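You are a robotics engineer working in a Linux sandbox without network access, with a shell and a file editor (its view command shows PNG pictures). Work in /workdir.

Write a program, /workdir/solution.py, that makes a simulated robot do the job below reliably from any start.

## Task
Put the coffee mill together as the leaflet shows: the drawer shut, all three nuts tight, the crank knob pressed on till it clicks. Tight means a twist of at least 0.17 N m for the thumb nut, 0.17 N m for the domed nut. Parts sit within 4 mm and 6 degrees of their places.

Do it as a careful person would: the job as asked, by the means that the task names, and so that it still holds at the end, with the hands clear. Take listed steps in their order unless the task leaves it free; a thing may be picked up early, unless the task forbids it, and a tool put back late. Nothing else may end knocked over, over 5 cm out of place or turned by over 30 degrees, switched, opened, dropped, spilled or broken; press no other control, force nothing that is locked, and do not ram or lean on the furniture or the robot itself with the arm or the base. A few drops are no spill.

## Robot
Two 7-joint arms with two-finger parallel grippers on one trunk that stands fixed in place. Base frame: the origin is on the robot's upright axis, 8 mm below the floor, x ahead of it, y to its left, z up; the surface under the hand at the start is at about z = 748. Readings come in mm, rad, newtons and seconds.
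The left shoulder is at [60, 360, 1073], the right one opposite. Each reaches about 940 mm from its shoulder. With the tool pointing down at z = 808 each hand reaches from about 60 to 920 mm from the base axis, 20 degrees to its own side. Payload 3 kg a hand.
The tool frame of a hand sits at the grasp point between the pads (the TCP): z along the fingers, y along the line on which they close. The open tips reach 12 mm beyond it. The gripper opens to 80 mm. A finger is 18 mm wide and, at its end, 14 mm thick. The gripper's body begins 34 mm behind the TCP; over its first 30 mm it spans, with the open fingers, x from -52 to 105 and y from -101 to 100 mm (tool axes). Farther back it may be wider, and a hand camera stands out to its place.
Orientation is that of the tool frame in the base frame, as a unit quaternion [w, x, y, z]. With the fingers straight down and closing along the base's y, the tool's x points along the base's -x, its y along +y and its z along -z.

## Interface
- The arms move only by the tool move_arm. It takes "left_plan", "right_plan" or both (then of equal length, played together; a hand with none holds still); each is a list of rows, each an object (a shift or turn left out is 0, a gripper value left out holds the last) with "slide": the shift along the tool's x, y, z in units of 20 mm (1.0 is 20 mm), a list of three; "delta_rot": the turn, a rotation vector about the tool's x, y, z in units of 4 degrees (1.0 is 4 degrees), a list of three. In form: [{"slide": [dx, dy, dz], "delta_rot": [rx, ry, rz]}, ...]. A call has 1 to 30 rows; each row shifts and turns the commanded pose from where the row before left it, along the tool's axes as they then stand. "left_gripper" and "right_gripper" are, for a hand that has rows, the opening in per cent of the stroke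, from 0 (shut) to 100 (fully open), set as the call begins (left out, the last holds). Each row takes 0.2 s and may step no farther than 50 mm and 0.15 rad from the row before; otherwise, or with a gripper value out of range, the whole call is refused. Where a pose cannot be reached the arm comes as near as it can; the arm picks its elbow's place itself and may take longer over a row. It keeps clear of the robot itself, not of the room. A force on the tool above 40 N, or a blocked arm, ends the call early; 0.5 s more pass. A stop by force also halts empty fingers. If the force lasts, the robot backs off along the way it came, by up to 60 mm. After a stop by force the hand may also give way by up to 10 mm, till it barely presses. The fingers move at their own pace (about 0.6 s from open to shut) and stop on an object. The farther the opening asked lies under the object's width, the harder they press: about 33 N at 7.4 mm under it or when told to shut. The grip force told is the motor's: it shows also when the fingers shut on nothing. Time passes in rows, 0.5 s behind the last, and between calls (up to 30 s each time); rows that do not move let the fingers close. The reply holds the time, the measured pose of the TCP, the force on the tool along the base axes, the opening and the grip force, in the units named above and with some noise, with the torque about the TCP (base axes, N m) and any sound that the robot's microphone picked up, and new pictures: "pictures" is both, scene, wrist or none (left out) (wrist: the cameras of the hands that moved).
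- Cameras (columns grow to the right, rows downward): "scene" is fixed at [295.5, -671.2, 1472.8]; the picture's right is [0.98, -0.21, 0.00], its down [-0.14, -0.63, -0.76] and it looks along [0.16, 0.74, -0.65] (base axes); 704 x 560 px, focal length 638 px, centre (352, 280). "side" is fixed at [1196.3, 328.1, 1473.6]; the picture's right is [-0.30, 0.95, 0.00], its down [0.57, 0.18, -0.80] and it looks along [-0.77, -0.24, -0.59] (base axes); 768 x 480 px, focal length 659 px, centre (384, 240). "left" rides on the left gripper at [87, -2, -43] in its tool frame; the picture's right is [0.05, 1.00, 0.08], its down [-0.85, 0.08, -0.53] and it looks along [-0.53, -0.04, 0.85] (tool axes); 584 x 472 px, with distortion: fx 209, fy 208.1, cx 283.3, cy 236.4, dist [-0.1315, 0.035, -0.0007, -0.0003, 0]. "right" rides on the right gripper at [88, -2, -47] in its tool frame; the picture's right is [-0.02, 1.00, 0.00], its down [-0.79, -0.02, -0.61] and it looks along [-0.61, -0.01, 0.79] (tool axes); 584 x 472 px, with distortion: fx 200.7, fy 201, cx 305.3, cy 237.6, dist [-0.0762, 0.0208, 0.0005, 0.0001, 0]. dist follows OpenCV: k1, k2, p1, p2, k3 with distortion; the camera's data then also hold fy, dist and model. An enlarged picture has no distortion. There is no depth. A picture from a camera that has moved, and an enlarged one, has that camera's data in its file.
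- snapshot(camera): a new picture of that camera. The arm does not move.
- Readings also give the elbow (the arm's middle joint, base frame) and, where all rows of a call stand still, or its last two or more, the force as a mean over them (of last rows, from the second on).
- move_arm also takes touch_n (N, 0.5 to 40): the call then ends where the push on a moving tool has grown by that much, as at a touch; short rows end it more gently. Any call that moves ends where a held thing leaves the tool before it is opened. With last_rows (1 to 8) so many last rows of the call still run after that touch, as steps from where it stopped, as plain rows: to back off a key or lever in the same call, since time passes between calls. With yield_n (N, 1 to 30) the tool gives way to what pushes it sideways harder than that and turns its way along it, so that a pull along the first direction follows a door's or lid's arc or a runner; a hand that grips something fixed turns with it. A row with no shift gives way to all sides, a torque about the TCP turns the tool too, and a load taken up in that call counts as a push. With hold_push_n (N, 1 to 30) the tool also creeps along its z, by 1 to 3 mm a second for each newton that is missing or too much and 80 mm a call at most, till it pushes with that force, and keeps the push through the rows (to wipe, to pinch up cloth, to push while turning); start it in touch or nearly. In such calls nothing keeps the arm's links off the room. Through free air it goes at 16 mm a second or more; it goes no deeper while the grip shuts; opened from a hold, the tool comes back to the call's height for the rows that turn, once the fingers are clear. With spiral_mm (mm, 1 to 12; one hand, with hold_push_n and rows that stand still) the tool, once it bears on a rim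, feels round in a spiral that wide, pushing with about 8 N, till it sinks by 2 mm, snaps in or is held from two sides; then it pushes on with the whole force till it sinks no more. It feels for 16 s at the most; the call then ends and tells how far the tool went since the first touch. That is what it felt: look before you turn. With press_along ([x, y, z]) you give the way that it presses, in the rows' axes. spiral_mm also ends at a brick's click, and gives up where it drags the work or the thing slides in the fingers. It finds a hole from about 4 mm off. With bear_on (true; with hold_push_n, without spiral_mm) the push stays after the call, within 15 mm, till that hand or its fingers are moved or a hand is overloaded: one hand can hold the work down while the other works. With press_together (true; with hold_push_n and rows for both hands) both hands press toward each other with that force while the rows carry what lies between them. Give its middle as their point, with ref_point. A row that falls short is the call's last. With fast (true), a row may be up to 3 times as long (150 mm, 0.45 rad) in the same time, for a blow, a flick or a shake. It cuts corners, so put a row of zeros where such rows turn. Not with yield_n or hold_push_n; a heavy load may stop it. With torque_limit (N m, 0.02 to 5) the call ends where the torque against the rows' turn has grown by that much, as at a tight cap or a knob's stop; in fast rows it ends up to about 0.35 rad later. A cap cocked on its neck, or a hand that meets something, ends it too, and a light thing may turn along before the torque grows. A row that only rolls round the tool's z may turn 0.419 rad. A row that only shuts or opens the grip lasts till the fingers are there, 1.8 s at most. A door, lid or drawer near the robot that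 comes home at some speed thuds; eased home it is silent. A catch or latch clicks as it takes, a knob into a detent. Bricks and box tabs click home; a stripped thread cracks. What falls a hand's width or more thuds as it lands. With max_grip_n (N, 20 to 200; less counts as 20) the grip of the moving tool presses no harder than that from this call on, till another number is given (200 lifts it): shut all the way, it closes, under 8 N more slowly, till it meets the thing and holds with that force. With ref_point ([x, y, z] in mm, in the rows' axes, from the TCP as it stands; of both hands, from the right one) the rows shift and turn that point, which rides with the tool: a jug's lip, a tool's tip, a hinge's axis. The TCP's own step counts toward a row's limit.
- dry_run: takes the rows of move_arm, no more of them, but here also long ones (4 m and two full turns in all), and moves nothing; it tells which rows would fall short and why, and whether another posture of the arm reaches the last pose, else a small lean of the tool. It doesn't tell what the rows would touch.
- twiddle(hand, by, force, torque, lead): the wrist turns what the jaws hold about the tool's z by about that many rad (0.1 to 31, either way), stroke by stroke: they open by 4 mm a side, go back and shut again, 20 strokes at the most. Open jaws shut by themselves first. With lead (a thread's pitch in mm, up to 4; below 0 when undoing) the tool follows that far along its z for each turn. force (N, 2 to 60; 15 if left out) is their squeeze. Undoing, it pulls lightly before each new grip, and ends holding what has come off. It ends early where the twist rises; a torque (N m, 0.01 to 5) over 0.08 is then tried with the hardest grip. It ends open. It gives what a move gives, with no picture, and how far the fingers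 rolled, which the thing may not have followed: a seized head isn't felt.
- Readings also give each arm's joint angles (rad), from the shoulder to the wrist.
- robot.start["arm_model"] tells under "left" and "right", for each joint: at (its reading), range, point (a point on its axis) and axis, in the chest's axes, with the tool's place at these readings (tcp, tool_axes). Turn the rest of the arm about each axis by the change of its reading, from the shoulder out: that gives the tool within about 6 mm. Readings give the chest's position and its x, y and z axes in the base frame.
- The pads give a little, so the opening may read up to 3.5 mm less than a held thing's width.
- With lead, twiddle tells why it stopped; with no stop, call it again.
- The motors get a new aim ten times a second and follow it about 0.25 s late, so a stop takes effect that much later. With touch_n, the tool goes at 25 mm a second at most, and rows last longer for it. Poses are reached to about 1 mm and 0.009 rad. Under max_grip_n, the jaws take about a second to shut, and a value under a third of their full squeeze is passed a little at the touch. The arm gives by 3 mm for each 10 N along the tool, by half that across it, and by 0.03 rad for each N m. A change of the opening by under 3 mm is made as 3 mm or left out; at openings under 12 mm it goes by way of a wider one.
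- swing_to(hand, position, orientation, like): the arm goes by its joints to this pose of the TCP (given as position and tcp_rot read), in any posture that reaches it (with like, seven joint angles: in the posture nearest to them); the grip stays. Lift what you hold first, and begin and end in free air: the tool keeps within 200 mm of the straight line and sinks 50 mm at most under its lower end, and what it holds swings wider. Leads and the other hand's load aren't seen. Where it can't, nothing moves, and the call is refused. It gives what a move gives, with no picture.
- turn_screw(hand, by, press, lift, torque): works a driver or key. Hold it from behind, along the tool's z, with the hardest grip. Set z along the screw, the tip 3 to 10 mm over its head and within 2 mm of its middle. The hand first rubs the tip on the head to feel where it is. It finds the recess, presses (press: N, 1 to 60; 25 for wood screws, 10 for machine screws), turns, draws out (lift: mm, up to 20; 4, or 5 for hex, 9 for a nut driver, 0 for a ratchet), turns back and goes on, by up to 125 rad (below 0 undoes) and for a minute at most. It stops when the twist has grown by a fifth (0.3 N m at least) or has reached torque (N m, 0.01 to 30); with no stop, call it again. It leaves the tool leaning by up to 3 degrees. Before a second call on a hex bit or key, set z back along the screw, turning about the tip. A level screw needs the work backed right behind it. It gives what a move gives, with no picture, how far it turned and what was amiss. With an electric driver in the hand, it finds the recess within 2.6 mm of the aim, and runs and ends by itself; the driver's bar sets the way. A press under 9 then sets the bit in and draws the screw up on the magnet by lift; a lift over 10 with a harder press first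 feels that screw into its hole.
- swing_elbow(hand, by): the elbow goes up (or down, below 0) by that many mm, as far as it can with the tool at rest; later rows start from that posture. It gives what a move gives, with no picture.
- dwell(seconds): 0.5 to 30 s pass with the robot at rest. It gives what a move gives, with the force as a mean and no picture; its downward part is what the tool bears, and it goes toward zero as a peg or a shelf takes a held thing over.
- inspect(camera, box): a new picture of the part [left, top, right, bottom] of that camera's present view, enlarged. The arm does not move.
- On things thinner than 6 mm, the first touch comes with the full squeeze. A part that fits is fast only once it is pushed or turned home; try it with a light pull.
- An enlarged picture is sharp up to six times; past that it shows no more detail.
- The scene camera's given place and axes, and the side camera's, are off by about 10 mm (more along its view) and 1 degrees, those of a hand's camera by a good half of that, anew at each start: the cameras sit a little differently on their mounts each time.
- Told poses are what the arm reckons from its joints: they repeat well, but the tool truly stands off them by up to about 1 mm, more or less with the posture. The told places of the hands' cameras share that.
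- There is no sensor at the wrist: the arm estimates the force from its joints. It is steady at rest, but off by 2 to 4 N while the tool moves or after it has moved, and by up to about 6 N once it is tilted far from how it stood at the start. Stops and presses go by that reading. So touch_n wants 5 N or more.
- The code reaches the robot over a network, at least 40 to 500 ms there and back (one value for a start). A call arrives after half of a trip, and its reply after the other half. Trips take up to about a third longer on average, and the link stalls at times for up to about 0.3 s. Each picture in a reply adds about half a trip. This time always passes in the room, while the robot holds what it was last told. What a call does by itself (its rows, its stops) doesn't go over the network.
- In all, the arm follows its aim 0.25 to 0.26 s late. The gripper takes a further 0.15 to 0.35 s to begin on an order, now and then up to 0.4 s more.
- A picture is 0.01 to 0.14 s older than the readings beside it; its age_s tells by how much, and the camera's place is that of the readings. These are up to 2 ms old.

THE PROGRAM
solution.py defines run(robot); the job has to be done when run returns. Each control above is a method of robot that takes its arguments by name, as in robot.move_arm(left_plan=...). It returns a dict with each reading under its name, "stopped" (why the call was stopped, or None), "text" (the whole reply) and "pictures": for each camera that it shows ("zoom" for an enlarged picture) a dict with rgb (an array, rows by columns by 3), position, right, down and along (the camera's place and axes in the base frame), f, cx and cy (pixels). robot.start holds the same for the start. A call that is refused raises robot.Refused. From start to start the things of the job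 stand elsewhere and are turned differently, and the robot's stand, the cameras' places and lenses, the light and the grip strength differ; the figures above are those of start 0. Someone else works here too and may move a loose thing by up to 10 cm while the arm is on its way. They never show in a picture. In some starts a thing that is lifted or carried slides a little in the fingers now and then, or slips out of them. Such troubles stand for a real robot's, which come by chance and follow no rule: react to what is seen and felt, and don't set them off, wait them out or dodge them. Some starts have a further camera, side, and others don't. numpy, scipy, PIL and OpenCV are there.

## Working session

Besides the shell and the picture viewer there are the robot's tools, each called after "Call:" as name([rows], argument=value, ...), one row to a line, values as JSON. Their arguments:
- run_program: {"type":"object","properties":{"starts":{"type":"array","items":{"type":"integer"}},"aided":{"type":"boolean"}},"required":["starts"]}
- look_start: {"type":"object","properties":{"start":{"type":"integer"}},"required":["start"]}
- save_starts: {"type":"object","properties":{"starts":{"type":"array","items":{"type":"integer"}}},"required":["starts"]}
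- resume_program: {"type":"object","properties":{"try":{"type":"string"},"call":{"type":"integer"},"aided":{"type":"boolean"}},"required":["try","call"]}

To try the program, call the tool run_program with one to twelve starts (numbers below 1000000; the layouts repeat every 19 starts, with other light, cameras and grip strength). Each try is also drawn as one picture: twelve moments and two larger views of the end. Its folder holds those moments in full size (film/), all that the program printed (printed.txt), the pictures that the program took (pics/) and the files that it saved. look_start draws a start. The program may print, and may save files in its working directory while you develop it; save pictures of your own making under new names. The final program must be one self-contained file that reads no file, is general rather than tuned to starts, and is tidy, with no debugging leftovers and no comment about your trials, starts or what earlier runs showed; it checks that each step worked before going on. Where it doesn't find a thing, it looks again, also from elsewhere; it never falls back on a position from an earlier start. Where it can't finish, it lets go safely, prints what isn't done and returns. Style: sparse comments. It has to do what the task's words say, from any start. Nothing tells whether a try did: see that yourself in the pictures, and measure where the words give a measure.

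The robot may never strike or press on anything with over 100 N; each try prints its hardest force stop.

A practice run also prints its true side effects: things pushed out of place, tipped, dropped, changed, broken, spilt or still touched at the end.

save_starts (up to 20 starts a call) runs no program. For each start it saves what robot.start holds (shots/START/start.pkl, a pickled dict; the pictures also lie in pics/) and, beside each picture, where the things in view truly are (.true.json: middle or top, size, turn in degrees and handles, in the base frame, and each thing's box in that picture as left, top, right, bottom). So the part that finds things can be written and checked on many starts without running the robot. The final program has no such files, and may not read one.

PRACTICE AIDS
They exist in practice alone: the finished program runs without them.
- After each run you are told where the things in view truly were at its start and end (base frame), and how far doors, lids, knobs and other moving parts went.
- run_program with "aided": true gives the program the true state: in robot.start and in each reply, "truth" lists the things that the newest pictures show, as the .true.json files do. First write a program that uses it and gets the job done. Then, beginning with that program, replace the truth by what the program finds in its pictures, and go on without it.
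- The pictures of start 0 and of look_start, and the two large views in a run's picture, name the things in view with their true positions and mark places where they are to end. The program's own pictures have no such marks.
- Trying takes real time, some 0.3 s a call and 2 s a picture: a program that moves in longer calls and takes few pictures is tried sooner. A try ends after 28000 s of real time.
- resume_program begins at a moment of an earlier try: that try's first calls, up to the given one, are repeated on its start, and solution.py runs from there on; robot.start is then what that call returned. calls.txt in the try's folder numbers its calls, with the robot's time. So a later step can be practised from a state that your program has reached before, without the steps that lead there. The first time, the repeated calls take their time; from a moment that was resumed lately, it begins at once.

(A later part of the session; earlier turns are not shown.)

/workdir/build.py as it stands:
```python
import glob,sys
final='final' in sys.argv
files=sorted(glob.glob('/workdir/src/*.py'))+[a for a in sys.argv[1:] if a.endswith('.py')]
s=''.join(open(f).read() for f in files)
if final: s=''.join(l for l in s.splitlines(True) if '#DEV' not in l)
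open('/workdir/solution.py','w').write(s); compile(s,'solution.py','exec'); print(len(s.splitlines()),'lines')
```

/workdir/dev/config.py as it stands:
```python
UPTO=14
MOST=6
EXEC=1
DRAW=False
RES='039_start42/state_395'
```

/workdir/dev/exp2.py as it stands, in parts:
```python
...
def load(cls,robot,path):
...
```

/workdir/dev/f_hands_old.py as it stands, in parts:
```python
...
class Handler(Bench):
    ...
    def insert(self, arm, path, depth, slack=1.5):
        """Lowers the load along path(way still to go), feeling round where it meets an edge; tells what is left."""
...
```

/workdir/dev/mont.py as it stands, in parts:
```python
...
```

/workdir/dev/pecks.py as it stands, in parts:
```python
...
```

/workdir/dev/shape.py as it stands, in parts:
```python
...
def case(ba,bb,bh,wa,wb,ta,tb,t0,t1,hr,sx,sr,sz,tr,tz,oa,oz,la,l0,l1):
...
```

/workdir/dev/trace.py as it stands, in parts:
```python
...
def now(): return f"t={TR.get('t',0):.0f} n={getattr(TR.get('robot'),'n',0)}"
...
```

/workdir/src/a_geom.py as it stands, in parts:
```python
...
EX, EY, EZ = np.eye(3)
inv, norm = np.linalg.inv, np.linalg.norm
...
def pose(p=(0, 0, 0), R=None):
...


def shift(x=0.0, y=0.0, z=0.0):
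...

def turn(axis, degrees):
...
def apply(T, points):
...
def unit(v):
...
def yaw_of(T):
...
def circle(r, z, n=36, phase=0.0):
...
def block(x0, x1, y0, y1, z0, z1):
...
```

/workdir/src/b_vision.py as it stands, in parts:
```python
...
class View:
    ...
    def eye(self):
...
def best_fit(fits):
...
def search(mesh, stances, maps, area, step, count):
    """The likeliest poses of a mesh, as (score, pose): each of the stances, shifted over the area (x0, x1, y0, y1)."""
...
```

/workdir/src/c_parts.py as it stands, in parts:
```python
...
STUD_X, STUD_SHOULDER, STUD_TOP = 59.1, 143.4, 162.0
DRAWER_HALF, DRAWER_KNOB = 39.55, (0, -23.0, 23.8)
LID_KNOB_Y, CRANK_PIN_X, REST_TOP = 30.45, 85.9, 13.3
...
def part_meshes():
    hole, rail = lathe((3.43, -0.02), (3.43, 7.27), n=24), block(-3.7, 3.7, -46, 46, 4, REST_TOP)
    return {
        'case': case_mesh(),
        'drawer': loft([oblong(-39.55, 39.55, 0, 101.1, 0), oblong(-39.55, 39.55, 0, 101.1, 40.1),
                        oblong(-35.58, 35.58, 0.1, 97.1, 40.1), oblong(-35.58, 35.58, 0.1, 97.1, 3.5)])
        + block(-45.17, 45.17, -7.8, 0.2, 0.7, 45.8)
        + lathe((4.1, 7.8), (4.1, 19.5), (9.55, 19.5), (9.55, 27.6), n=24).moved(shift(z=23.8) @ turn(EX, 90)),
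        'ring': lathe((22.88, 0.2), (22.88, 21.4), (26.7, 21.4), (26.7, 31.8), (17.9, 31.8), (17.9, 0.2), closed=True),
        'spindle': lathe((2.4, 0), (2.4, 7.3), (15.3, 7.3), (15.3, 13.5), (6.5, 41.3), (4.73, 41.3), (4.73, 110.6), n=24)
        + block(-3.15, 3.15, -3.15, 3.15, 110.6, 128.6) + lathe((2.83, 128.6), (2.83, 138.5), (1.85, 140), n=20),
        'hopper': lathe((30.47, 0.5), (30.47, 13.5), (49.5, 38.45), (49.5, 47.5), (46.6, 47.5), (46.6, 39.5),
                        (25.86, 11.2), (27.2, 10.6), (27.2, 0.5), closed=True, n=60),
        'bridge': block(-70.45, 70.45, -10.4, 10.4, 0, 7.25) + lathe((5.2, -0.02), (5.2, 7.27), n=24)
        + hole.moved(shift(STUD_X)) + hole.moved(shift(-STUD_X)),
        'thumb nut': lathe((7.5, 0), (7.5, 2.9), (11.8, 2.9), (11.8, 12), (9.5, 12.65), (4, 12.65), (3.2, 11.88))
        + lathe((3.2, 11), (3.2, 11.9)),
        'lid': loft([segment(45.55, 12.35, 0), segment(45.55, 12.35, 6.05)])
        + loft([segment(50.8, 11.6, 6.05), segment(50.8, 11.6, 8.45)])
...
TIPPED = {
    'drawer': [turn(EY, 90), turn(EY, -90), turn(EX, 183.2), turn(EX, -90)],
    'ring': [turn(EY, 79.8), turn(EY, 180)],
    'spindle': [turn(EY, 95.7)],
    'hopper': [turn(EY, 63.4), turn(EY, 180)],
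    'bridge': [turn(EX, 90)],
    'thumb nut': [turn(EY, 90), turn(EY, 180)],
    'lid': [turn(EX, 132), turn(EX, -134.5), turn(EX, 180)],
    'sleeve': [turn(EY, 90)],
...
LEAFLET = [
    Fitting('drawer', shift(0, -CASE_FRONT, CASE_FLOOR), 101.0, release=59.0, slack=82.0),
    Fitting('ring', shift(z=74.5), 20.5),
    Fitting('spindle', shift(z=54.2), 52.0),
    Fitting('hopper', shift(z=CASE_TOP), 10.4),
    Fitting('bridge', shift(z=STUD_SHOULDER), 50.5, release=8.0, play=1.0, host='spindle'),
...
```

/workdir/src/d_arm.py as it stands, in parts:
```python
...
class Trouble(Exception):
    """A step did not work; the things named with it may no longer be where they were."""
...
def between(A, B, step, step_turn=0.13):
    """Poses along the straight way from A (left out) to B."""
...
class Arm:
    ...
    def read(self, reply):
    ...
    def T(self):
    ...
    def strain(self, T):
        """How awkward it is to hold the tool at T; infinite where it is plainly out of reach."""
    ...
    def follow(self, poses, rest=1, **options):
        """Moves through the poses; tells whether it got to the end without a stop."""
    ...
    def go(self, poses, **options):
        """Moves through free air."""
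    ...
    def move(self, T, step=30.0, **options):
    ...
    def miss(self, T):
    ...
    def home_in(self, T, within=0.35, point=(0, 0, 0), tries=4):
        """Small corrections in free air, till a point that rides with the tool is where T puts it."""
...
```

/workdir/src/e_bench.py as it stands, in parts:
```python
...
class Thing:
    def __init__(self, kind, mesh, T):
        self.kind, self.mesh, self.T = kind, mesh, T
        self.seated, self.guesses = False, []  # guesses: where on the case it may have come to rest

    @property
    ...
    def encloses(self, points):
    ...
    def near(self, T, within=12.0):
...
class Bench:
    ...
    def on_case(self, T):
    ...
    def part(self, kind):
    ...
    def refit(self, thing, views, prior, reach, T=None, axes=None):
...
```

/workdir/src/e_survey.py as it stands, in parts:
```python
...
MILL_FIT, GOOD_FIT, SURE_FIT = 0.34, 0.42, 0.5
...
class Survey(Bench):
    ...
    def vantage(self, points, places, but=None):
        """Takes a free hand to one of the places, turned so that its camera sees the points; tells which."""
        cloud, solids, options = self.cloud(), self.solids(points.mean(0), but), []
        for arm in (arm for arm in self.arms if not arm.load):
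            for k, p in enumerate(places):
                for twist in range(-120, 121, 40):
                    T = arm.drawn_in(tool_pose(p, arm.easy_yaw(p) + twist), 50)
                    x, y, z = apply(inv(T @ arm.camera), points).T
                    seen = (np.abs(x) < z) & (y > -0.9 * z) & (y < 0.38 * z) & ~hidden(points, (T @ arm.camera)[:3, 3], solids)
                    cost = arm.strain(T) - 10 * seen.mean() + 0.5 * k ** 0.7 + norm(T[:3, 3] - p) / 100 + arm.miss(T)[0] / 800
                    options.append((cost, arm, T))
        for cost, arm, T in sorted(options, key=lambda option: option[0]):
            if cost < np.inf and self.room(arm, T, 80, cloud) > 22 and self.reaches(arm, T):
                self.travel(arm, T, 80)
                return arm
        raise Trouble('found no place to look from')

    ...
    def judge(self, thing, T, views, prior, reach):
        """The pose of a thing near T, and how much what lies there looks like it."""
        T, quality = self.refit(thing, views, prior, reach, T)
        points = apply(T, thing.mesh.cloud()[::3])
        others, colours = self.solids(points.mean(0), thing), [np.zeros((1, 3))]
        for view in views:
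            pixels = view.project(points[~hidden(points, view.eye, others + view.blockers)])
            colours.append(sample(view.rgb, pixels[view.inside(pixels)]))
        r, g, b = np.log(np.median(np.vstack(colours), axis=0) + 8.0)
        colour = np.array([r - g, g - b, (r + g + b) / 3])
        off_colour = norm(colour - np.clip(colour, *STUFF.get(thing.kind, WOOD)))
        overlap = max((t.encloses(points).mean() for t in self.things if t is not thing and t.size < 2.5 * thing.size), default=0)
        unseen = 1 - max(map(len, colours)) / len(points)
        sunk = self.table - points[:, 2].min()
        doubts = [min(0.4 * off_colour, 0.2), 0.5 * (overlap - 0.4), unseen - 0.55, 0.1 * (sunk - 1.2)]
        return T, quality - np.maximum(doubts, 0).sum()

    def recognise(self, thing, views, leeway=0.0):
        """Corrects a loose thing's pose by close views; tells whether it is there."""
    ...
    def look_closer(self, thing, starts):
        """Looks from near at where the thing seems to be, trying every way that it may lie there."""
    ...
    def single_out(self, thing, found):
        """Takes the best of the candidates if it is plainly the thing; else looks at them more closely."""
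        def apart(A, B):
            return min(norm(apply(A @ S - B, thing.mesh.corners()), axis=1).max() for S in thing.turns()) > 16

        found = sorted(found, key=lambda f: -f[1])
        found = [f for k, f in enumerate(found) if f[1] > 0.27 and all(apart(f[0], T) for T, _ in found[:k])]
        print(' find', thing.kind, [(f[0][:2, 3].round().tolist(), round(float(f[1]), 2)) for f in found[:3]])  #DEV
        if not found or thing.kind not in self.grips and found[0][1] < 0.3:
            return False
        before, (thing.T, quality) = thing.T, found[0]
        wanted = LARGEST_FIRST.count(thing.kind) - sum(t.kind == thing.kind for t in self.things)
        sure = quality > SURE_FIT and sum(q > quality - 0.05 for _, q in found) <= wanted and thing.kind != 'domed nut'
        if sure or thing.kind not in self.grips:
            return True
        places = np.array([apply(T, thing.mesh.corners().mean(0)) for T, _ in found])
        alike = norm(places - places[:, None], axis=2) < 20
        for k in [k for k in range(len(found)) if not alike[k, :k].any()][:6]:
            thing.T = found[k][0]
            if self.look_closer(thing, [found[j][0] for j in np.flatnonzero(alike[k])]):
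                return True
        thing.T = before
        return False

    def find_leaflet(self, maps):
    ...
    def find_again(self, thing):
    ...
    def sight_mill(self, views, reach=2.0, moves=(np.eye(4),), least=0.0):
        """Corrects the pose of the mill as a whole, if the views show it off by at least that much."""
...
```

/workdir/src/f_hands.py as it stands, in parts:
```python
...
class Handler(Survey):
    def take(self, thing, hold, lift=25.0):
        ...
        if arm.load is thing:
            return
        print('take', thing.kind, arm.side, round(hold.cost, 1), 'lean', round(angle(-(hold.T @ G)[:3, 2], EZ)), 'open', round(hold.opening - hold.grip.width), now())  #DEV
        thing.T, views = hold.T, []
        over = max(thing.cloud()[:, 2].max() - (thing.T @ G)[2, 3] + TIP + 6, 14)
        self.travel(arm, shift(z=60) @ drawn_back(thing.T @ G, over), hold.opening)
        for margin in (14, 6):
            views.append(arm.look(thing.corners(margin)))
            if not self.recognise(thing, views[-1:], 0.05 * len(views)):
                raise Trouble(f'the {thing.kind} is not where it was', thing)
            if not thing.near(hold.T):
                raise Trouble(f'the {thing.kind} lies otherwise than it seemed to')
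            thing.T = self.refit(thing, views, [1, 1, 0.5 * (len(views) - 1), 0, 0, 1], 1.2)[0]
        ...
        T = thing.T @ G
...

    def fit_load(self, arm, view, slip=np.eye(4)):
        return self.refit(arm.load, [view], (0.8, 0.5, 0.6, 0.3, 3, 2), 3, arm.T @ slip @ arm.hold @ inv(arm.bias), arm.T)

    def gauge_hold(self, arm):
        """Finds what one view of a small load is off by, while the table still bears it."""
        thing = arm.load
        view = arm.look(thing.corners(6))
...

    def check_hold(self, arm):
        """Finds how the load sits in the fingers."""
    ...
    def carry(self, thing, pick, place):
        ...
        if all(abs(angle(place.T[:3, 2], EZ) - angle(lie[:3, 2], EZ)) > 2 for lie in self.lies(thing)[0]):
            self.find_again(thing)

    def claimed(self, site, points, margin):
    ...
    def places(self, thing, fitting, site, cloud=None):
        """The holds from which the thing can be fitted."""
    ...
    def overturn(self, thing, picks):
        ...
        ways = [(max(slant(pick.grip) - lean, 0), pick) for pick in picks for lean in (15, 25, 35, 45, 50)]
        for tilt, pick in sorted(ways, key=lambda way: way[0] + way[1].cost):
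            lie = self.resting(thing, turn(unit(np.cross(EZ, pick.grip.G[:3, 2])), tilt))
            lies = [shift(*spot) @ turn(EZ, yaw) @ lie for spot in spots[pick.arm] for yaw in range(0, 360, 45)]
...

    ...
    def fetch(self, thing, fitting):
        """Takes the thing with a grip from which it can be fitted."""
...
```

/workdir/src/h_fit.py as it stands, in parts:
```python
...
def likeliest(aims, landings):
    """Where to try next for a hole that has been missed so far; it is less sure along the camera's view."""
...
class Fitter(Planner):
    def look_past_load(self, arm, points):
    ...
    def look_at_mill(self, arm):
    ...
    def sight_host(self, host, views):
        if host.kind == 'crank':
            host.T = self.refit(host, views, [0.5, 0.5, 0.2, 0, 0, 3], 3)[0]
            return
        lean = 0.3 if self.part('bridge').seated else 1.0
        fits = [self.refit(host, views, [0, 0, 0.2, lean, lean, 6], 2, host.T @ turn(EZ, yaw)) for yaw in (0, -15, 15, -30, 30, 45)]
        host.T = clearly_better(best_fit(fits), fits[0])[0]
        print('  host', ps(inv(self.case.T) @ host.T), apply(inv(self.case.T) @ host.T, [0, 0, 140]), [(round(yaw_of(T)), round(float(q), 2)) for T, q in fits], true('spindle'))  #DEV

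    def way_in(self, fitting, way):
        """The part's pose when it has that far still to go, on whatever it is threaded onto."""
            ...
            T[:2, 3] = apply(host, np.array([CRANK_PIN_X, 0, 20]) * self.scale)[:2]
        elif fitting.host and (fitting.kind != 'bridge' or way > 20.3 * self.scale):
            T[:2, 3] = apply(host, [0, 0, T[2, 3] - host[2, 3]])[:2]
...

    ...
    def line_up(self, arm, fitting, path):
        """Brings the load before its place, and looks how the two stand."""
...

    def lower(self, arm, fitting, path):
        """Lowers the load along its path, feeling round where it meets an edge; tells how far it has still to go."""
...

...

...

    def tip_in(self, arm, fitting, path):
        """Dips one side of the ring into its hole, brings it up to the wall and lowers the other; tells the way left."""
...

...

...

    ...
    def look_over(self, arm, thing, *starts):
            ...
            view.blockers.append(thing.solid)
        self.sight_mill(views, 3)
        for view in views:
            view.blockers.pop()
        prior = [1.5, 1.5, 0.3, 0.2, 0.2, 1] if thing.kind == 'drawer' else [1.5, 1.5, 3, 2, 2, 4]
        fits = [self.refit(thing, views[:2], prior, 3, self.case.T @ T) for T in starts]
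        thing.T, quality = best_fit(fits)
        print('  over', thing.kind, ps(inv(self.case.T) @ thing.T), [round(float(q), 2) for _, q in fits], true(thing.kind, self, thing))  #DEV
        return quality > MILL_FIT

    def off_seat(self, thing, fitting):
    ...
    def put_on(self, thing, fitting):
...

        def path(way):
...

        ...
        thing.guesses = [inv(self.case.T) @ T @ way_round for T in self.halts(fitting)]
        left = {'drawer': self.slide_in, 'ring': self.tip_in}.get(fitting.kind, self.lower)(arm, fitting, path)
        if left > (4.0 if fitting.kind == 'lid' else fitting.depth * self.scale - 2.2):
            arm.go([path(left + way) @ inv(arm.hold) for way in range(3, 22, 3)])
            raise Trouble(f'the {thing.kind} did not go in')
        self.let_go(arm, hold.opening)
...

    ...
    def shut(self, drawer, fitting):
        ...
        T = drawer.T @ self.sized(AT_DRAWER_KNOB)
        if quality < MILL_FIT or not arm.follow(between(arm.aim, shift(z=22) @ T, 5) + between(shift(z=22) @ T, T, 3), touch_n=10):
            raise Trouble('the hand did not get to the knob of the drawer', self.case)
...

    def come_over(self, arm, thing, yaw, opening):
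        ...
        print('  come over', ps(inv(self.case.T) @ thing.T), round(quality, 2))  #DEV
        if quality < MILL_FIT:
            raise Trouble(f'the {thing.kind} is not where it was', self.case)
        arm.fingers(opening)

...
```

```bash
cd /workdir && python3 - <<'E'
import glob,re
for f in sorted(glob.glob('/workdir/runs/03[5-9]*/log.txt')):
    kind=None; seq=[]
    for l in open(f):
        m=re.match(r'take (.*) (left|right) ',l)
        if m: kind=m.group(1)
        if kind!='bridge': continue
        if l.startswith('  down to'): seq.append('D'+l.split()[2]+re.search(r'\[[^\]]*\]',l).group(0).replace('  ',' '))
        if l.startswith('    peck'): seq.append('.')
        if l.startswith(' mounted') or 'trying again' in l:
            if seq: print(f.split('/')[3],''.join(seq), l[:40].strip())
            seq=[]
E
cat dev/off.py | head -60
```

```text
035_start32 D5.01[0.13 0.59] mounted bridge [-0.35  0.19  0.05] t=50
035_start33 D22.56[0.2 0.05].D5.26[-0.37 0.48] mounted bridge [0.32 0.4  0.31] t=662 n
039_start35 D21.87[-0.06 0.62].........D19.28[-0.29 -0.11]...D5.77[0.24 0.11] mounted bridge [0.28 0.43 0.39] t=579 n
039_start38 D21.47[0.77 0.02]...D5.06[-0.38 -0.16] mounted bridge [0.23 0.63 0.18] t=1032
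039_start39 D20.38[-1.34 -1.36]........................ mounted bridge [20.67  1.95  2.32] t=53
039_start39 D19.91[0.13 0.53]............D5.41[-0.24 0.1 ] mounted bridge [-0.    0.27  0.44] t=61
039_start40 D21.93[-0.17 0.17]......D6.03[-0.14 0.23] mounted bridge [0.04 0.55 0.19] t=564 n
039_start42 D21.67[-0.31 0.67]........................ mounted bridge [22.23  1.8   2.1 ] t=75
039_start42 D21.42[-1.6 -0.53]........................ mounted bridge [22.11  1.65  2.03] t=83
039_start42 D21.61[-1.56 0.48]........................ mounted bridge [21.78  0.76  2.56] t=91
039_start42 D21.89[-0.41 0.25]........................D18.59[-0.56 0.13].D5.49[0.03 0.25] mounted bridge [0.15 0.47 0.46] t=1006
039_start43 D22.37[-0.48 0.48]..D4.56[ 0.18 -0.03] mounted bridge [-0.18  0.12  0.32] t=54
039_start46 D22.19[-0.44 -0.97]........................ mounted bridge [21.53  1.74  2.23] t=73
039_start46 D21.71[-1.12 0.52].....................D3.91[-0.61 -0.67] mounted bridge [-0.17  0.32  0.19] t=82
039_start48 D20.76[0.35 0.14].D4.56[-0.33 0.18] mounted bridge [0.4  0.13 0.44] t=434 n
import glob,pickle,sys
for f in sorted(glob.glob('/workdir/src/*.py'))+['/workdir/dev/trace.py','/workdir/dev/exp2.py']: exec(compile(open(f).read(),f,'exec'))
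TR['draw']=False
sys.path.insert(0,'/workdir/dev')
from mont import mont
class Fake:
    Refused=KeyError
    def __init__(s,n): s.start=pickle.load(open(f'/workdir/shots/{n}/start.pkl','rb'))
import json
def pic(f):
    d=json.load(open(f.rsplit('.',1)[0]+'.json')); d['rgb']=cv2.imread(f.rsplit('.',1)[0]+'.png')[...,::-1].copy(); return d
M0=pickle.load(open('/workdir/dev/case0.pkl','rb'))[2]
def shapefit(build,par,T,views,reaches,free=None,pprior=(1,1,.01,.01,.01,1),sprior=1.5,vprior=.1,others=()):
    names=[n for n in par if free is None or n in free]; ns=len(names); nv=len(views)
    x=np.zeros(6+ns+3*nv); prior=np.r_[pprior,[sprior]*ns,[vprior]*3*nv]; T0=[v.T for v in views]
    def state(x):
        p=dict(par)
        for n,d in zip(names,x[6:]): p[n]=par[n]+d
        for i,v in enumerate(views): v.T=pose(x[6+ns+3*i:9+ns+3*i])@T0[i]
        return p,nudge(T,x[:6])
    for reach in reaches:
        p,Tn=state(x); ms=[Match(build(**p),Tn,v,[*others,*v.blockers],reach) for v in views]
        def place(x):
            p,Tn=state(x); V=build(**p).V
            return [a.across(a.view.project(apply(Tn,V[a.source[0][:,0]]*(1-a.source[1])+V[a.source[0][:,1]]*a.source[1]))) for a in ms]
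        x=settle(ms,place,x,prior,[reach/2,reach/3.5])
    q=[round(float(a.pull(b,1.2)[1].mean()),2) for a,b in zip(ms,place(x))]
    p,Tn=state(x); print({k:round(float(v),2) for k,v in p.items()},ps(Tn),q)
    return p,Tn
def show(views,solids,cols=3,w=520,others=()): mont([np.ascontiguousarray(draw(v,solids,others)[::-1,::-1]) for v in views],cols,'/workdir/v/a.png',w)
def survey(s):
    d=sorted(glob.glob(f'/workdir/runs/*_start{s}/survey.pkl'))[-1]; LOG,TRU,start=pickle.load(open(d,'rb'))
    fs=sorted(glob.glob(d.replace('survey.pkl','pics/*zoom.png'))); assert len(fs)==len(LOG)
    class R: pass
    r=R(); r.start=start
    T={(t['name'],tuple(t['centre'])):t for l in TRU.values() for t in l}
    return r,[(*l,pic(f)) for l,f in zip(LOG,fs)],list(T.values())
ALL=[*range(19),25]

KIND={'mill case':'case','grounds drawer':'drawer','burr ring':'ring','burr spindle':'spindle','bean hopper':'hopper','bridge bar':'bridge','half lid':'lid','spacer sleeve':'sleeve','crank arm':'crank','crank knob':'knob','parts rest':'rest','spindle holder':'holder'}
def truths(s,TRU):
    import layouts
    out=[]
    for t in TRU+sum((layouts.things(k) for k in (s,s%19,s%19+19)),[]):
        k='leaflet' if 'leaf' in t['name'] else KIND.get(t['name'],t['name'])
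        if not any(o['kind']==k and norm(np.subtract(o['centre'],t['centre'])[:2])<12 for o in out): out.append({**t,'kind':k})
    return out
def staged(s,cls=None,cal=True):
    r,L,TRU=survey(s); B=(cls or Survey)(r); AR={a.side:a for a in B.arms}
    if cal:
        T,sc,E=pickle.load(open(f'/workdir/dev/cal_{s}.pkl','rb')); B.set_scale(sc); B.case=Thing('case',B.meshes['case'],T); B.things=[B.case]; B.table=T[2,3]
        for a,e in zip(B.arms,E): a.drift,a.offset,a.mount=e
    V=[(l[0],AR[l[1]],AR[l[1]].view(l[4],l[2],l[3])) for l in L]; S=[v for v in V if v[0]=='scan']
    return B,V,[(S[k][1],[v[2] for v in S[k:k+6]]) for k in range(0,len(S),6)],truths(s,TRU)
def world(s,cls):
    r=Fake(s); B=cls(r)
    T,sc,E=pickle.load(open(f'/workdir/dev/cal_{s}.pkl','rb')); B.set_scale(sc); B.table=T[2,3]
    B.things=[Thing(k,B.meshes[k] if m is None else Mesh(*m),T) for k,m,T in pickle.load(open(f'/workdir/dev/world_{s}.pkl','rb'))]; B.case=B.things[0]
    return B
def topview(B,title='',k=.36,extra=()):
```

View /workdir/runs/041_start42/pics/584_zoom.png

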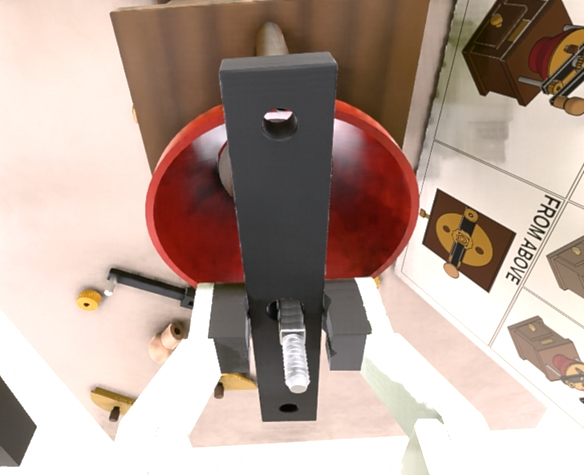

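```bash
cd /workdir && python3 dev/pecks.py 30 39; cat > /tmp/e.py <<'E'
import sys; sys.path.insert(0,'/workdir/dev'); from ed import *
# hopper roll
cut('f_hands.py','    def fit_load(','    def gauge_hold','''    def fit_load(self, arm, view, slip=np.eye(4)):
        rolls, sway = ((0, -4, 4), 2.0) if arm.load.kind == 'hopper' else ((0,), 0.3)
        starts = [arm.T @ slip @ turn(EX, roll) @ arm.hold @ inv(arm.bias) for roll in rolls]
        return best_fit(self.refit(arm.load, [view], (0.8, 0.5, 0.6, sway, 3, 2), 3, T, arm.T) for T in starts)

''')
# drawer overturn
sub("""        for tilt, pick in sorted(ways, key=lambda way: way[0] + way[1].cost):
""","""        if thing.kind == 'drawer':
            ways = [(max(tilt, 90 * (tilt > 35)), pick) for tilt, pick in ways]  # by way of standing on its end
        for tilt, pick in sorted(ways, key=lambda way: way[0] + way[1].cost):
""")
# lid poses
sub("""    'lid': [turn(EX, 132), turn(EX, -134.5), turn(EX, 180)],""","""    'lid': [*(turn(EX, tilt) for tilt in (132, -134.5, 180, 83)), *(turn(unit([-0.3, y, 0]), 150.5) for y in (-0.39, 0.39))],""")
# leaflet doubt
sub("""        overlap = max((t.encloses(points).mean() for t in self.things if t is not thing and t.size < 2.5 * thing.size), default=0)
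""","""        overlap = [t.encloses(points).mean() - 0.4 * (t.kind != 'leaflet') for t in self.things
                   if t is not thing and t.size < 2.5 * thing.size or t.kind == 'leaflet']
""")
sub("0.5 * (overlap - 0.4), unseen","0.5 * max(overlap, default=0), unseen")
# vantage
sub("""            for k, p in enumerate(places):
                for twist""","""            handy = (*(arm.shoulder[:2] + [430, 0]), self.table + 360)
            for k, p in enumerate([*places, *np.linspace(places[-1], handy, 4)[1:]]):
                for twist""")
sub("""                    cost = arm.strain(T) - 10 * seen.mean() + 0.5 * k ** 0.7 + norm(T[:3, 3] - p) / 100 + arm.miss(T)[0] / 800
                    options.append((cost, arm, T))""","""                    remote = 0.5 * k ** 0.7 + 4 * (k >= len(places)) + norm(T[:3, 3] - p) / 100
                    options.append((arm.strain(T) - 10 * seen.mean() + remote + arm.miss(T)[0] / 800, arm, T))""")
sub("""            thing.T = found[k][0]
            if self.look_closer(thing, [found[j][0] for j in np.flatnonzero(alike[k])]):
                return True
        thing.T = before
        return False
""","""            thing.T = found[k][0]
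            if self.look_closer(thing, [found[j][0] for j in np.flatnonzero(alike[k])]):
                return True
        thing.T = before
        return False
""")
# leeway after false alarms
sub("""        self.seated, self.guesses = False, []  # guesses: where on the case it may have come to rest
""","""        self.seated = False
        self.guesses = []  # where on the case it may have come to rest
        self.leeway = 0.0  # grows each time that it is missed and then found in the same place
""")
sub("""            self.find_again(thing)
            self.lost = [t""","""            before = thing.T
            self.find_again(thing)
            thing.leeway = min(thing.leeway + 0.06, 0.15) if thing.near(before, 3) else 0.0
            self.lost = [t""")
sub("self.recognise(thing, views[-1:], 0.05 * len(views))","self.recognise(thing, views[-1:], 0.05 * len(views) + thing.leeway)")
sub("""        if quality < MILL_FIT:
            raise Trouble('the mill is not""","""        if quality + self.case.leeway < MILL_FIT:
            raise Trouble('the mill is not""")
sub("        return quality > MILL_FIT\n","        return quality + thing.leeway > MILL_FIT\n")
sub("""        if quality < MILL_FIT:
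            raise Trouble(f'the {thing.kind} is not where it was', self.case)""","""        if quality + self.case.leeway < MILL_FIT:
            raise Trouble(f'the {thing.kind} is not where it was', self.case)""")
sub("if quality < MILL_FIT or not arm.follow(between(arm.aim, shift(z=22) @ T, 5) + between(shift(z=22) @ T, T, 3), touch_n=10):",
    "course = between(arm.aim, shift(z=22) @ T, 5) + between(shift(z=22) @ T, T, 3)\n        if quality + self.case.leeway < MILL_FIT or not arm.follow(course, touch_n=10):")
# hosts
cut('h_fit.py',"        if host.kind == 'crank':\n            host.T = self.refit","        host.T = clearly_better","""        lean = 0.3 if self.part('bridge').seated else 1.0
        prior, reach, step = ([0.5, 0.5, 0.2, 0, 0, 3], 3, 4) if host.kind == 'crank' else ([0, 0, 0.2, lean, lean, 6], 2, 15)
        fits = [self.refit(host, views, prior, reach, host.T @ turn(EZ, step * k)) for k in (0, -1, 1, -2, 2, 3)]
""")
sub("""        self.sight_mill(views, 3)
        for view in views:
            view.blockers.pop()""","""        self.sight_mill(views, 3)
        if thing.kind == 'knob':
            self.sight_host(self.part('crank'), views)
        for view in views:
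            view.blockers.pop()""")
sub("elif fitting.host and (fitting.kind != 'bridge' or way > 20.3 * self.scale):","elif fitting.host:")
cut('h_fit.py','    def lower(','    def tip_in','''    def lower(self, arm, fitting, path, pecks=16, lift=3.0):
        """Lowers the load along its path, feeling round where it meets an edge; tells how far it has still to go."""
        across = np.array([unit(np.cross(EZ, arm.T[:3, 1])), unit(arm.T[:3, 1] * [1, 1, 0])])
        depth, offset, twist = fitting.depth * self.scale, np.zeros(2), 0.0
        spread = 2.0 if fitting.slack > 3 else 1.0

        def tool(way):
            return pose(spread * offset @ across) @ path(way) @ turn(EZ, twist) @ inv(arm.hold)

        def left():
            return (arm.T @ arm.hold - path(0.0))[2, 3]

        def aside():
            return across @ (arm.T @ arm.hold - path(left()))[:3, 3] / spread

        above, start = (tool(min(depth + way, left())) for way in (8, 2.5))
        arm.go(between(arm.aim, above, 4) + between(above, start, 2))
        arm.home_in(start, point=arm.hold[:3, 3], tries=2)
        for _ in range(5):
            arm.follow([tool(way) for way in np.arange(left() - 1, fitting.release - 4, -1.5)], touch_n=7)
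            edge, aims, landings, drift = left(), [offset], [aside()], np.zeros(2)
            print('  down to', round(edge, 2), aside(), arm.force, now())  #DEV
            if edge < fitting.release + fitting.slack:
                break
            for peck in range(pecks if edge > depth - 4 else pecks // 2):
                aims.append(likeliest(aims, landings))
                offset, twist = aims[-1] - drift, fitting.play * (0, 1, -1, 2, -2)[peck % 5]
                lifted = shift(z=tool(edge + lift)[2, 3] - arm.aim[2, 3]) @ arm.aim
                down = [tool(edge + way) for way in (lift, 1.5, 0, -1.5, -3)]
                arm.go([lifted, *between(lifted, down[0], 8), *down], rest=0)
                landings.append(aside())
                drift += (aside() - aims[-1]) / (peck + 3)
                print('    peck', round(edge - left(), 2), offset, aside(), twist, arm.force)  #DEV
                if left() < edge - 1.6:
                    break
            else:
                break
        return left()

    def straddle(self, arm, fitting, path):
        """Gets the bridge over the shoulder of the loose spindle by sight, then onto the studs; tells the way left."""
        spindle, shoulder = self.part('spindle'), SPINDLE_SHOULDER * self.scale * EZ
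        for _ in range(14):
            left = self.lower(arm, fitting._replace(release=17.5 * self.scale, play=0.0), path, 4)
            if left < 19.7 * self.scale:
                spindle.T = self.on_case(LEAFLET[2].seat) @ turn(EZ, yaw_of(spindle.T) - yaw_of(self.case.T))
                arm.move(shift(z=1.3) @ arm.T, 2)
                return self.lower(arm, fitting, path, 24, 1.5)
            spindle.T = shift(z=(arm.T @ arm.hold)[2, 3] - apply(spindle.T, shoulder)[2]) @ spindle.T
            arm.move(shift(z=3) @ arm.T, 3)
            view = self.look_past_load(arm, apply(arm.T @ arm.hold, block(-12, 12, -12, 12, 0, 32).V))
            leans = [turn(EX, a) @ turn(EY, b) for a, b, _ in [(0, 0, 0), *circle(1, 0, 6)]]
            spindle.T, quality = best_fit(self.refit(spindle, [view], [0, 0, 0, 2, 2, 2], 2, spindle.T @ lean) for lean in leans)
            print('  in hole', apply(inv(arm.T @ arm.hold) @ spindle.T, shoulder), round(quality, 2), apply(inv(self.case.T) @ spindle.T, shoulder))  #DEV
        return left

''')
sub("""        left = {'drawer': self.slide_in, 'ring': self.tip_in}.get(fitting.kind, self.lower)(arm, fitting, path)
        if left > (4.0 if fitting.kind == 'lid' else fitting.depth * self.scale - 2.2):
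            arm.go([path(left + way) @ inv(arm.hold) for way in range(3, 22, 3)])
""","""        ways_in = {'drawer': self.slide_in, 'ring': self.tip_in, 'bridge': self.straddle, 'lid': partial(self.lower, pecks=6)}
        left, depth = ways_in.get(fitting.kind, self.lower)(arm, fitting, path), fitting.depth * self.scale
        if left > {'lid': 4.0, 'bridge': 15.0}.get(fitting.kind, depth - 2.2):
            arm.go([path(way) @ inv(arm.hold) for way in np.arange(left + 3, max(left, depth) + 16, 3)])
""")
sub("DRAWER_HALF, DRAWER_KNOB =","SPINDLE_SHOULDER = 110.6\nDRAWER_HALF, DRAWER_KNOB =")
sub("(4.73, 41.3), (4.73, 110.6), n=24)\n        + block(-3.15, 3.15, -3.15, 3.15, 110.6, 128.6)","(4.73, 41.3), (4.73, SPINDLE_SHOULDER), n=24)\n        + block(-3.15, 3.15, -3.15, 3.15, SPINDLE_SHOULDER, 128.6)")
E
python3 /tmp/e.py; sed -n 1,75p src/a_geom.py
```

```text
ring 0 0 0 2 24! 0 24! 0 0 0 16! 0 16! 1 0 30! 0 0 1 30! 0 0 0 0 0 0 0 0 0 0 0 0 0 0 0 0 0 0 0 0 0 0 0 0 0 0
spindle 0 0 0 0 0 0 0 0 0 0 0 0 0 0 0 0 0
hopper 0 2 0 1 0 3 0 8 1 4 5 0 4 16! 16! 16! 16! 16! 0 0 0 0
bridge 13 0 0 0 21 14 8 0 1 12 3 24 12 6 24 24 24 25 2 24 21 1
thumb nut 0 0 0 0 0 0 0 0 0 0 0 0 0 0 0 0 0 2 0 1 0 0 0 0 0 0 0 0 0 0 0 0
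lid 0 0 0 0 0 0 31 0 0 0 0 0 0 0 0 1 0 0 0 0 0 0 0 1 0 0 1 0 0 0
sleeve 1 0 1 10 10 12 13 7 7 0 0 7 5 7
setting ring 0 0 0 10 10 10 10 0 0 0 0 0 0 0 0 0
crank 8! 0 0 0 0 7 1 0 0 0 0 0 0 0 0
domed nut 0 2 0 0 0 0 0 0 0 0 0 0 0
knob 0 0 1 0 0 1 0 2 0 0 16! 16! 0 0
from collections import namedtuple
from copy import copy
from itertools import islice

import cv2
import numpy as np
from scipy.spatial import cKDTree
from scipy.spatial.transform import Rotation

EX, EY, EZ = np.eye(3)
inv, norm = np.linalg.inv, np.linalg.norm


# ---------------------------------------------------------------- poses

def rot(vector):
    return cv2.Rodrigues(np.asarray(vector, float))[0]


def rotvec(R):
    return Rotation.from_matrix(R[:3, :3]).as_rotvec()


def pose(p=(0, 0, 0), R=None):
    T = np.eye(4)
    T[:3, 3] = p
    if R is not None:
        T[:3, :3] = R[:3, :3]
    return T


def shift(x=0.0, y=0.0, z=0.0):
    return pose((x, y, z))


def turn(axis, degrees):
    return pose(R=rot(np.asarray(axis) * np.radians(degrees)))


def apply(T, points):
    return np.asarray(points, float) @ T[:3, :3].T + T[:3, 3]


def unit(v):
    return v / np.maximum(norm(v, axis=-1, keepdims=True), 1e-12)


def wrap(degrees, period=360.0):
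    return (degrees + period / 2) % period - period / 2


def yaw_of(T):
    return np.degrees(np.arctan2(T[1, 0], T[0, 0]))


def angle(a, b):
    return np.degrees(np.arccos(np.clip(unit(a) @ unit(b), -1, 1)))


def nudge(T, d):
    """T shifted by d[:3] and turned about its own origin by d[3:] (degrees), in base axes."""
    return pose(T[:3, 3] + d[:3], rot(np.radians(d[3:6])) @ T[:3, :3])


# ---------------------------------------------------------------- meshes

class Mesh:
    """Triangles, and the edges between them that can show in a picture."""

    def __init__(self, vertices, triangles):
        self.V, self.F = np.asarray(vertices, float), np.asarray(triangles, int)
        self.sketches, self._edges, self._cloud = {}, None, None

    def __add__(self, other):
        return Mesh(np.vstack([self.V, other.V]), np.vstack([self.F, other.F + len(self.V)]))
```

```bash
cd /workdir && sed -i 's/^from itertools import islice/from functools import partial\nfrom itertools import islice/' src/a_geom.py && cat > dev/seq.py <<'E'
import glob,re,sys
for f in sorted(glob.glob(f'/workdir/runs/{sys.argv[1]}*/log.txt')):
    kind=None; seq=[]
    for l in open(f):
        m=re.match(r'take (.*) (left|right) ',l)
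        if m: kind=m.group(1)
        if kind!=sys.argv[2]: continue
        if l.startswith('  down to'): seq.append(' D'+l.split()[2])
        if l.startswith('    peck'): seq.append('.')
        if l.startswith('  in hole'): seq.append('o')
        if l.startswith(' mounted') or 'trying again' in l:
            if seq: print(f.split('/')[3],''.join(seq), l[:44].strip())
            seq=[]
E
python3 dev/seq.py 03 sleeve; python3 dev/seq.py 03 knob
cat > dev/steps.py <<'E'
f=LEAFLET[4]; thing=B.part('bridge')
hold=B.fetch(thing,f); arm=hold.arm; wr=pose(R=inv(B.on_case(f.seat))@hold.T)
path=lambda way: B.way_in(f,way)@wr
B.line_up(arm,f,path)
for x,y in ((0,0),(5,0),(0,5),(-5,0),(0,-5),(4,4),(-4,-4),(-4,4)):
    print('#',x,y)
    l=B.straddle(arm,f,path); print('LEFT',l,now())
    arm.go([path(w)@inv(arm.hold) for w in np.arange(l+2,27,2)])
    P=arm.aim; arm.move(shift(x,y)@P,2); arm.move(P,2)
B.check_hold(arm); B.sight_mill([B.look_at_mill(arm)])
E
python3 build.py dev/trace.py dev/exp2.py; python3 - <<'E'
exec(open('/workdir/dev/off.py').read())
for T in TIPPED['lid']: print(T[2,:3].round(2))
E
```

```text
030_start1  D11.69. D-0.81 mounted sleeve [-0.56  0.08  0.26] t=825 n=
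030_start10  D-0.02 mounted sleeve [0.89 0.71 1.46] t=827 n=491
030_start18  D13.77. D0.17 mounted sleeve [0.96 0.25 2.09] t=919 n=487
034_start31  D13.86.......... mounted sleeve [0.22 1.17 2.32] t=1013 n=54
034_start44  D14.38.......... mounted sleeve [-0.96  1.13  0.06] t=1103 n
035_start32  D29.06. D18.36.... D11.96....... mounted sleeve [-0.88  0.44  0.83] t=1096 n
035_start33  D32.39...... D14.16....... mounted sleeve [-0.5   0.45  0.16] t=1219 n
039_start38  D13.29....... mounted sleeve [-0.76  0.47  0.46] t=1526 n
039_start39  D11.4....... mounted sleeve [-0.01  0.44  1.5 ] t=1042 n
039_start40  D-0.1 mounted sleeve [-1.25  0.73  0.71] t=994 n=
039_start42  D0.36 mounted sleeve [0.69 0.14 2.26] t=1513 n=88
039_start43  D32.44....... mounted sleeve [1.21 0.16 1.96] t=1056 n=49
039_start46  D14.33..... D0.32 mounted sleeve [0.02 0.38 1.66] t=1322 n=67
039_start48  D12.98....... mounted sleeve [0.11 0.5  1.27] t=958 n=489
030_start1  D2.42 mounted knob [2.41 0.56 1.22] t=1223 n=756
034_start31  D0.73 mounted knob [0.79 0.67 0.86] t=1456 n=782
034_start44  D18.18. D1.48 mounted knob [1.42 0.92 0.9 ] t=1769 n=852
035_start32  D0.74 mounted knob [1.11 0.52 0.78] t=1700 n=951
035_start33  D0.88 mounted knob [0.73 1.42 0.64] t=1721 n=939
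039_start38  D16.49. D0.42 mounted knob [1.15 0.4  1.15] t=1952 n=943
039_start39  D0.74 mounted knob [0.68 0.41 0.27] t=1470 n=783
039_start40  D14.91.. D-0.11 mounted knob [-0.38  0.68  0.75] t=1453 n=7
039_start42  D0.24 mounted knob [1.12 0.86 0.92] t=1924 n=1141
039_start43  D1.98 mounted knob [0.87 0.78 0.95] t=1622 n=766
039_start46  D16.41................ the knob did not go in; trying again
039_start46  D15.42................ the knob did not go in; trying again
039_start46  D0.6 mounted knob [0.4  4.24 0.61] t=1826 n=952
039_start48  D1.51 mounted knob [1.18 0.3  0.68] t=1380 n=719
2569 lines
[ 0.    0.74 -0.67]
[ 0.   -0.71 -0.7 ]
[ 0.  0. -1.]
[0.   0.99 0.12]
[ 0.39 -0.3  -0.87]
[-0.39 -0.3  -0.87]
```

Call:
resume_program(try="039_start42", call=395, aided=true)

```text
start 42: the program ran to its end; ended at 882 s after 143 calls; force stops 0; side effects: wj mill bridge is still touched; picture: runs/042_start42/film.png
truly, at the start (base frame, mm): mill case middle [639.0, 319.0, 833.0], turned 3.0 degrees; grounds drawer middle [431.0, 212.0, 773.0], turned -33.0 degrees; burr ring middle [585.0, 566.0, 766.0], turned 1.0 degrees; burr spindle middle [595.0, 179.0, 822.0], turned -92.0 degrees; bean hopper middle [397.0, 615.0, 774.0], turned -15.0 degrees; bridge bar middle [661.0, 88.0, 767.0], turned -71.0 degrees; half lid middle [584.0, -120.0, 761.0], turned 4.0 degrees; half lid middle [424.0, -195.0, 761.0], turned 142.0 degrees; spacer sleeve middle [478.0, 350.0, 756.0], turned 138.0 degrees; setting ring middle [749.0, 91.0, 753.0], turned -89.0 degrees; crank arm middle [523.0, 82.0, 762.0], turned 155.0 degrees; thumb nut middle [346.0, 180.0, 756.0], turned -133.0 degrees; thumb nut middle [445.0, 64.0, 756.0], turned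 39.0 degrees; domed nut middle [321.0, 341.0, 759.0], turned 61.0 degrees; crank knob middle [526.0, -6.0, 764.0], turned 50.0 degrees; spindle holder middle [541.0, 479.0, 761.0], turned -99.0 degrees
truly, at the end (base frame, mm): mill case middle [642.0, 320.0, 833.0], turned -87.0 degrees; grounds drawer middle [619.0, 319.0, 785.0], turned -87.0 degrees; burr ring middle [642.0, 320.0, 843.0], turned -10.0 degrees; burr spindle middle [642.0, 320.0, 878.0], turned -86.0 degrees; bean hopper middle [641.0, 320.0, 873.0], turned -102.0 degrees; bridge bar middle [641.0, 320.0, 928.0], turned -86.0 degrees; half lid middle [584.0, -120.0, 761.0], turned 4.0 degrees; half lid middle [424.0, -195.0, 761.0], turned 142.0 degrees; spacer sleeve middle [443.0, 496.0, 756.0], turned 137.0 degrees; setting ring middle [749.0, 91.0, 753.0], turned -89.0 degrees; crank arm middle [523.0, 82.0, 762.0], turned 155.0 degrees; thumb nut middle [346.0, 180.0, 756.0], turned -133.0 degrees; thumb nut middle [445.0, 64.0, 756.0], turned 39.0 degrees; domed nut middle [321.0, 341.0, 759.0], turned 61.0 degrees; crank knob middle [526.0, -6.0, 764.0], turned 50.0 degrees; leaflet middle [867.0, 321.0, 881.0], turned -87.0 degrees
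```

```bash
cd /workdir && sed -n '/^# 0 0/,$p' runs/042_start42/log.txt | awk '/peck/{printf "."; next} {print substr($0,1,80)}' | sed 's/\[[^]]*\] t=.*//' | head -70
```

```text
# 0 0
  down to 21.92 [-0.35  0.4 ] 
..  in hole [ 0.67  0.66 -3.1 ] 0.63 [ -0.55   0.02 171.58]
  down to 14.12 [-0.26 -0.13] 
  down to 4.82 [0.17 0.38] 
LEFT 4.819741239667678 t=721 n=428
# 5 0
  down to 21.62 [-0.59 -0.36] 
..  in hole [ 0.62 -0.1  -2.9 ] 0.64 [ -0.56  -0.   171.58]
  down to 21.02 [-0.38  0.25] 
..  in hole [-0.08  0.93 -3.6 ] 0.63 [ -0.32   0.07 171.48]
  down to 15.42 [ 0.29 -0.2 ] 
  down to 3.42 [-0.2  -0.18] 
LEFT 3.41891787282475 t=758 n=455
# 0 5
  down to 15.12 [ 0.01 -0.47] 
  down to 4.72 [-0.24  0.52] 
LEFT 4.718917872824818 t=772 n=464
# -5 0
  down to 15.02 [0.18 0.24] 
  down to 5.22 [-0.13  0.43] 
LEFT 5.218917872824818 t=786 n=472
# 0 -5
  down to 15.32 [-0.49 -0.3 ] 
  down to 4.92 [0.51 0.36] 
LEFT 4.918747854530579 t=801 n=482
# 4 4
  down to 14.12 [ 0.05 -0.27] 
  down to 4.52 [ 0.34 -0.05] 
LEFT 4.518747854530602 t=815 n=490
# -4 -4
  down to 15.22 [0.58 0.17] 
  down to 4.92 [-0.58 -0.25] 
LEFT 4.920450092001147 t=832 n=502
# -4 4
  down to 21.72 [-0.31  0.36] 
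..  in hole [ 0.01  0.38 -3.51] 0.62 [ -0.32  -0.02 171.58]
  down to 22.12 [0.28 0.16] 
..  in hole [-0.3  1.7 -2.5] 0.63 [ -0.37  -0.02 171.38]
  down to 21.32 [-0.3   0.36] 
..  in hole [ 0.24  0.22 -3.2 ] 0.63 [ -0.18   0.1  171.28]
  down to 15.02 [-0.27 -0.36] 
  down to 5.12 [0.49 0.06] 
LEFT 5.118917872824795 t=876 n=533
  inhand [ 0.39 -0.09 -0.07] yaw -0.1 tilt 0.0 0.71 21.6 vs grip [-0.31  0.17  0
  mill [ 0.41 -0.13 -0.64] yaw -0.1 tilt 0.0 0.71
```

```bash
cd /workdir && printf 'UPTO=14\nMOST=14\n' > dev/config.py && python3 build.py dev/trace.py dev/exp2.py && df -h /workdir | tail -1 && du -sh runs
```

```text
2569 lines
/dev/vda        252G  7.9G   74G  10% /
6.2G	runs
```

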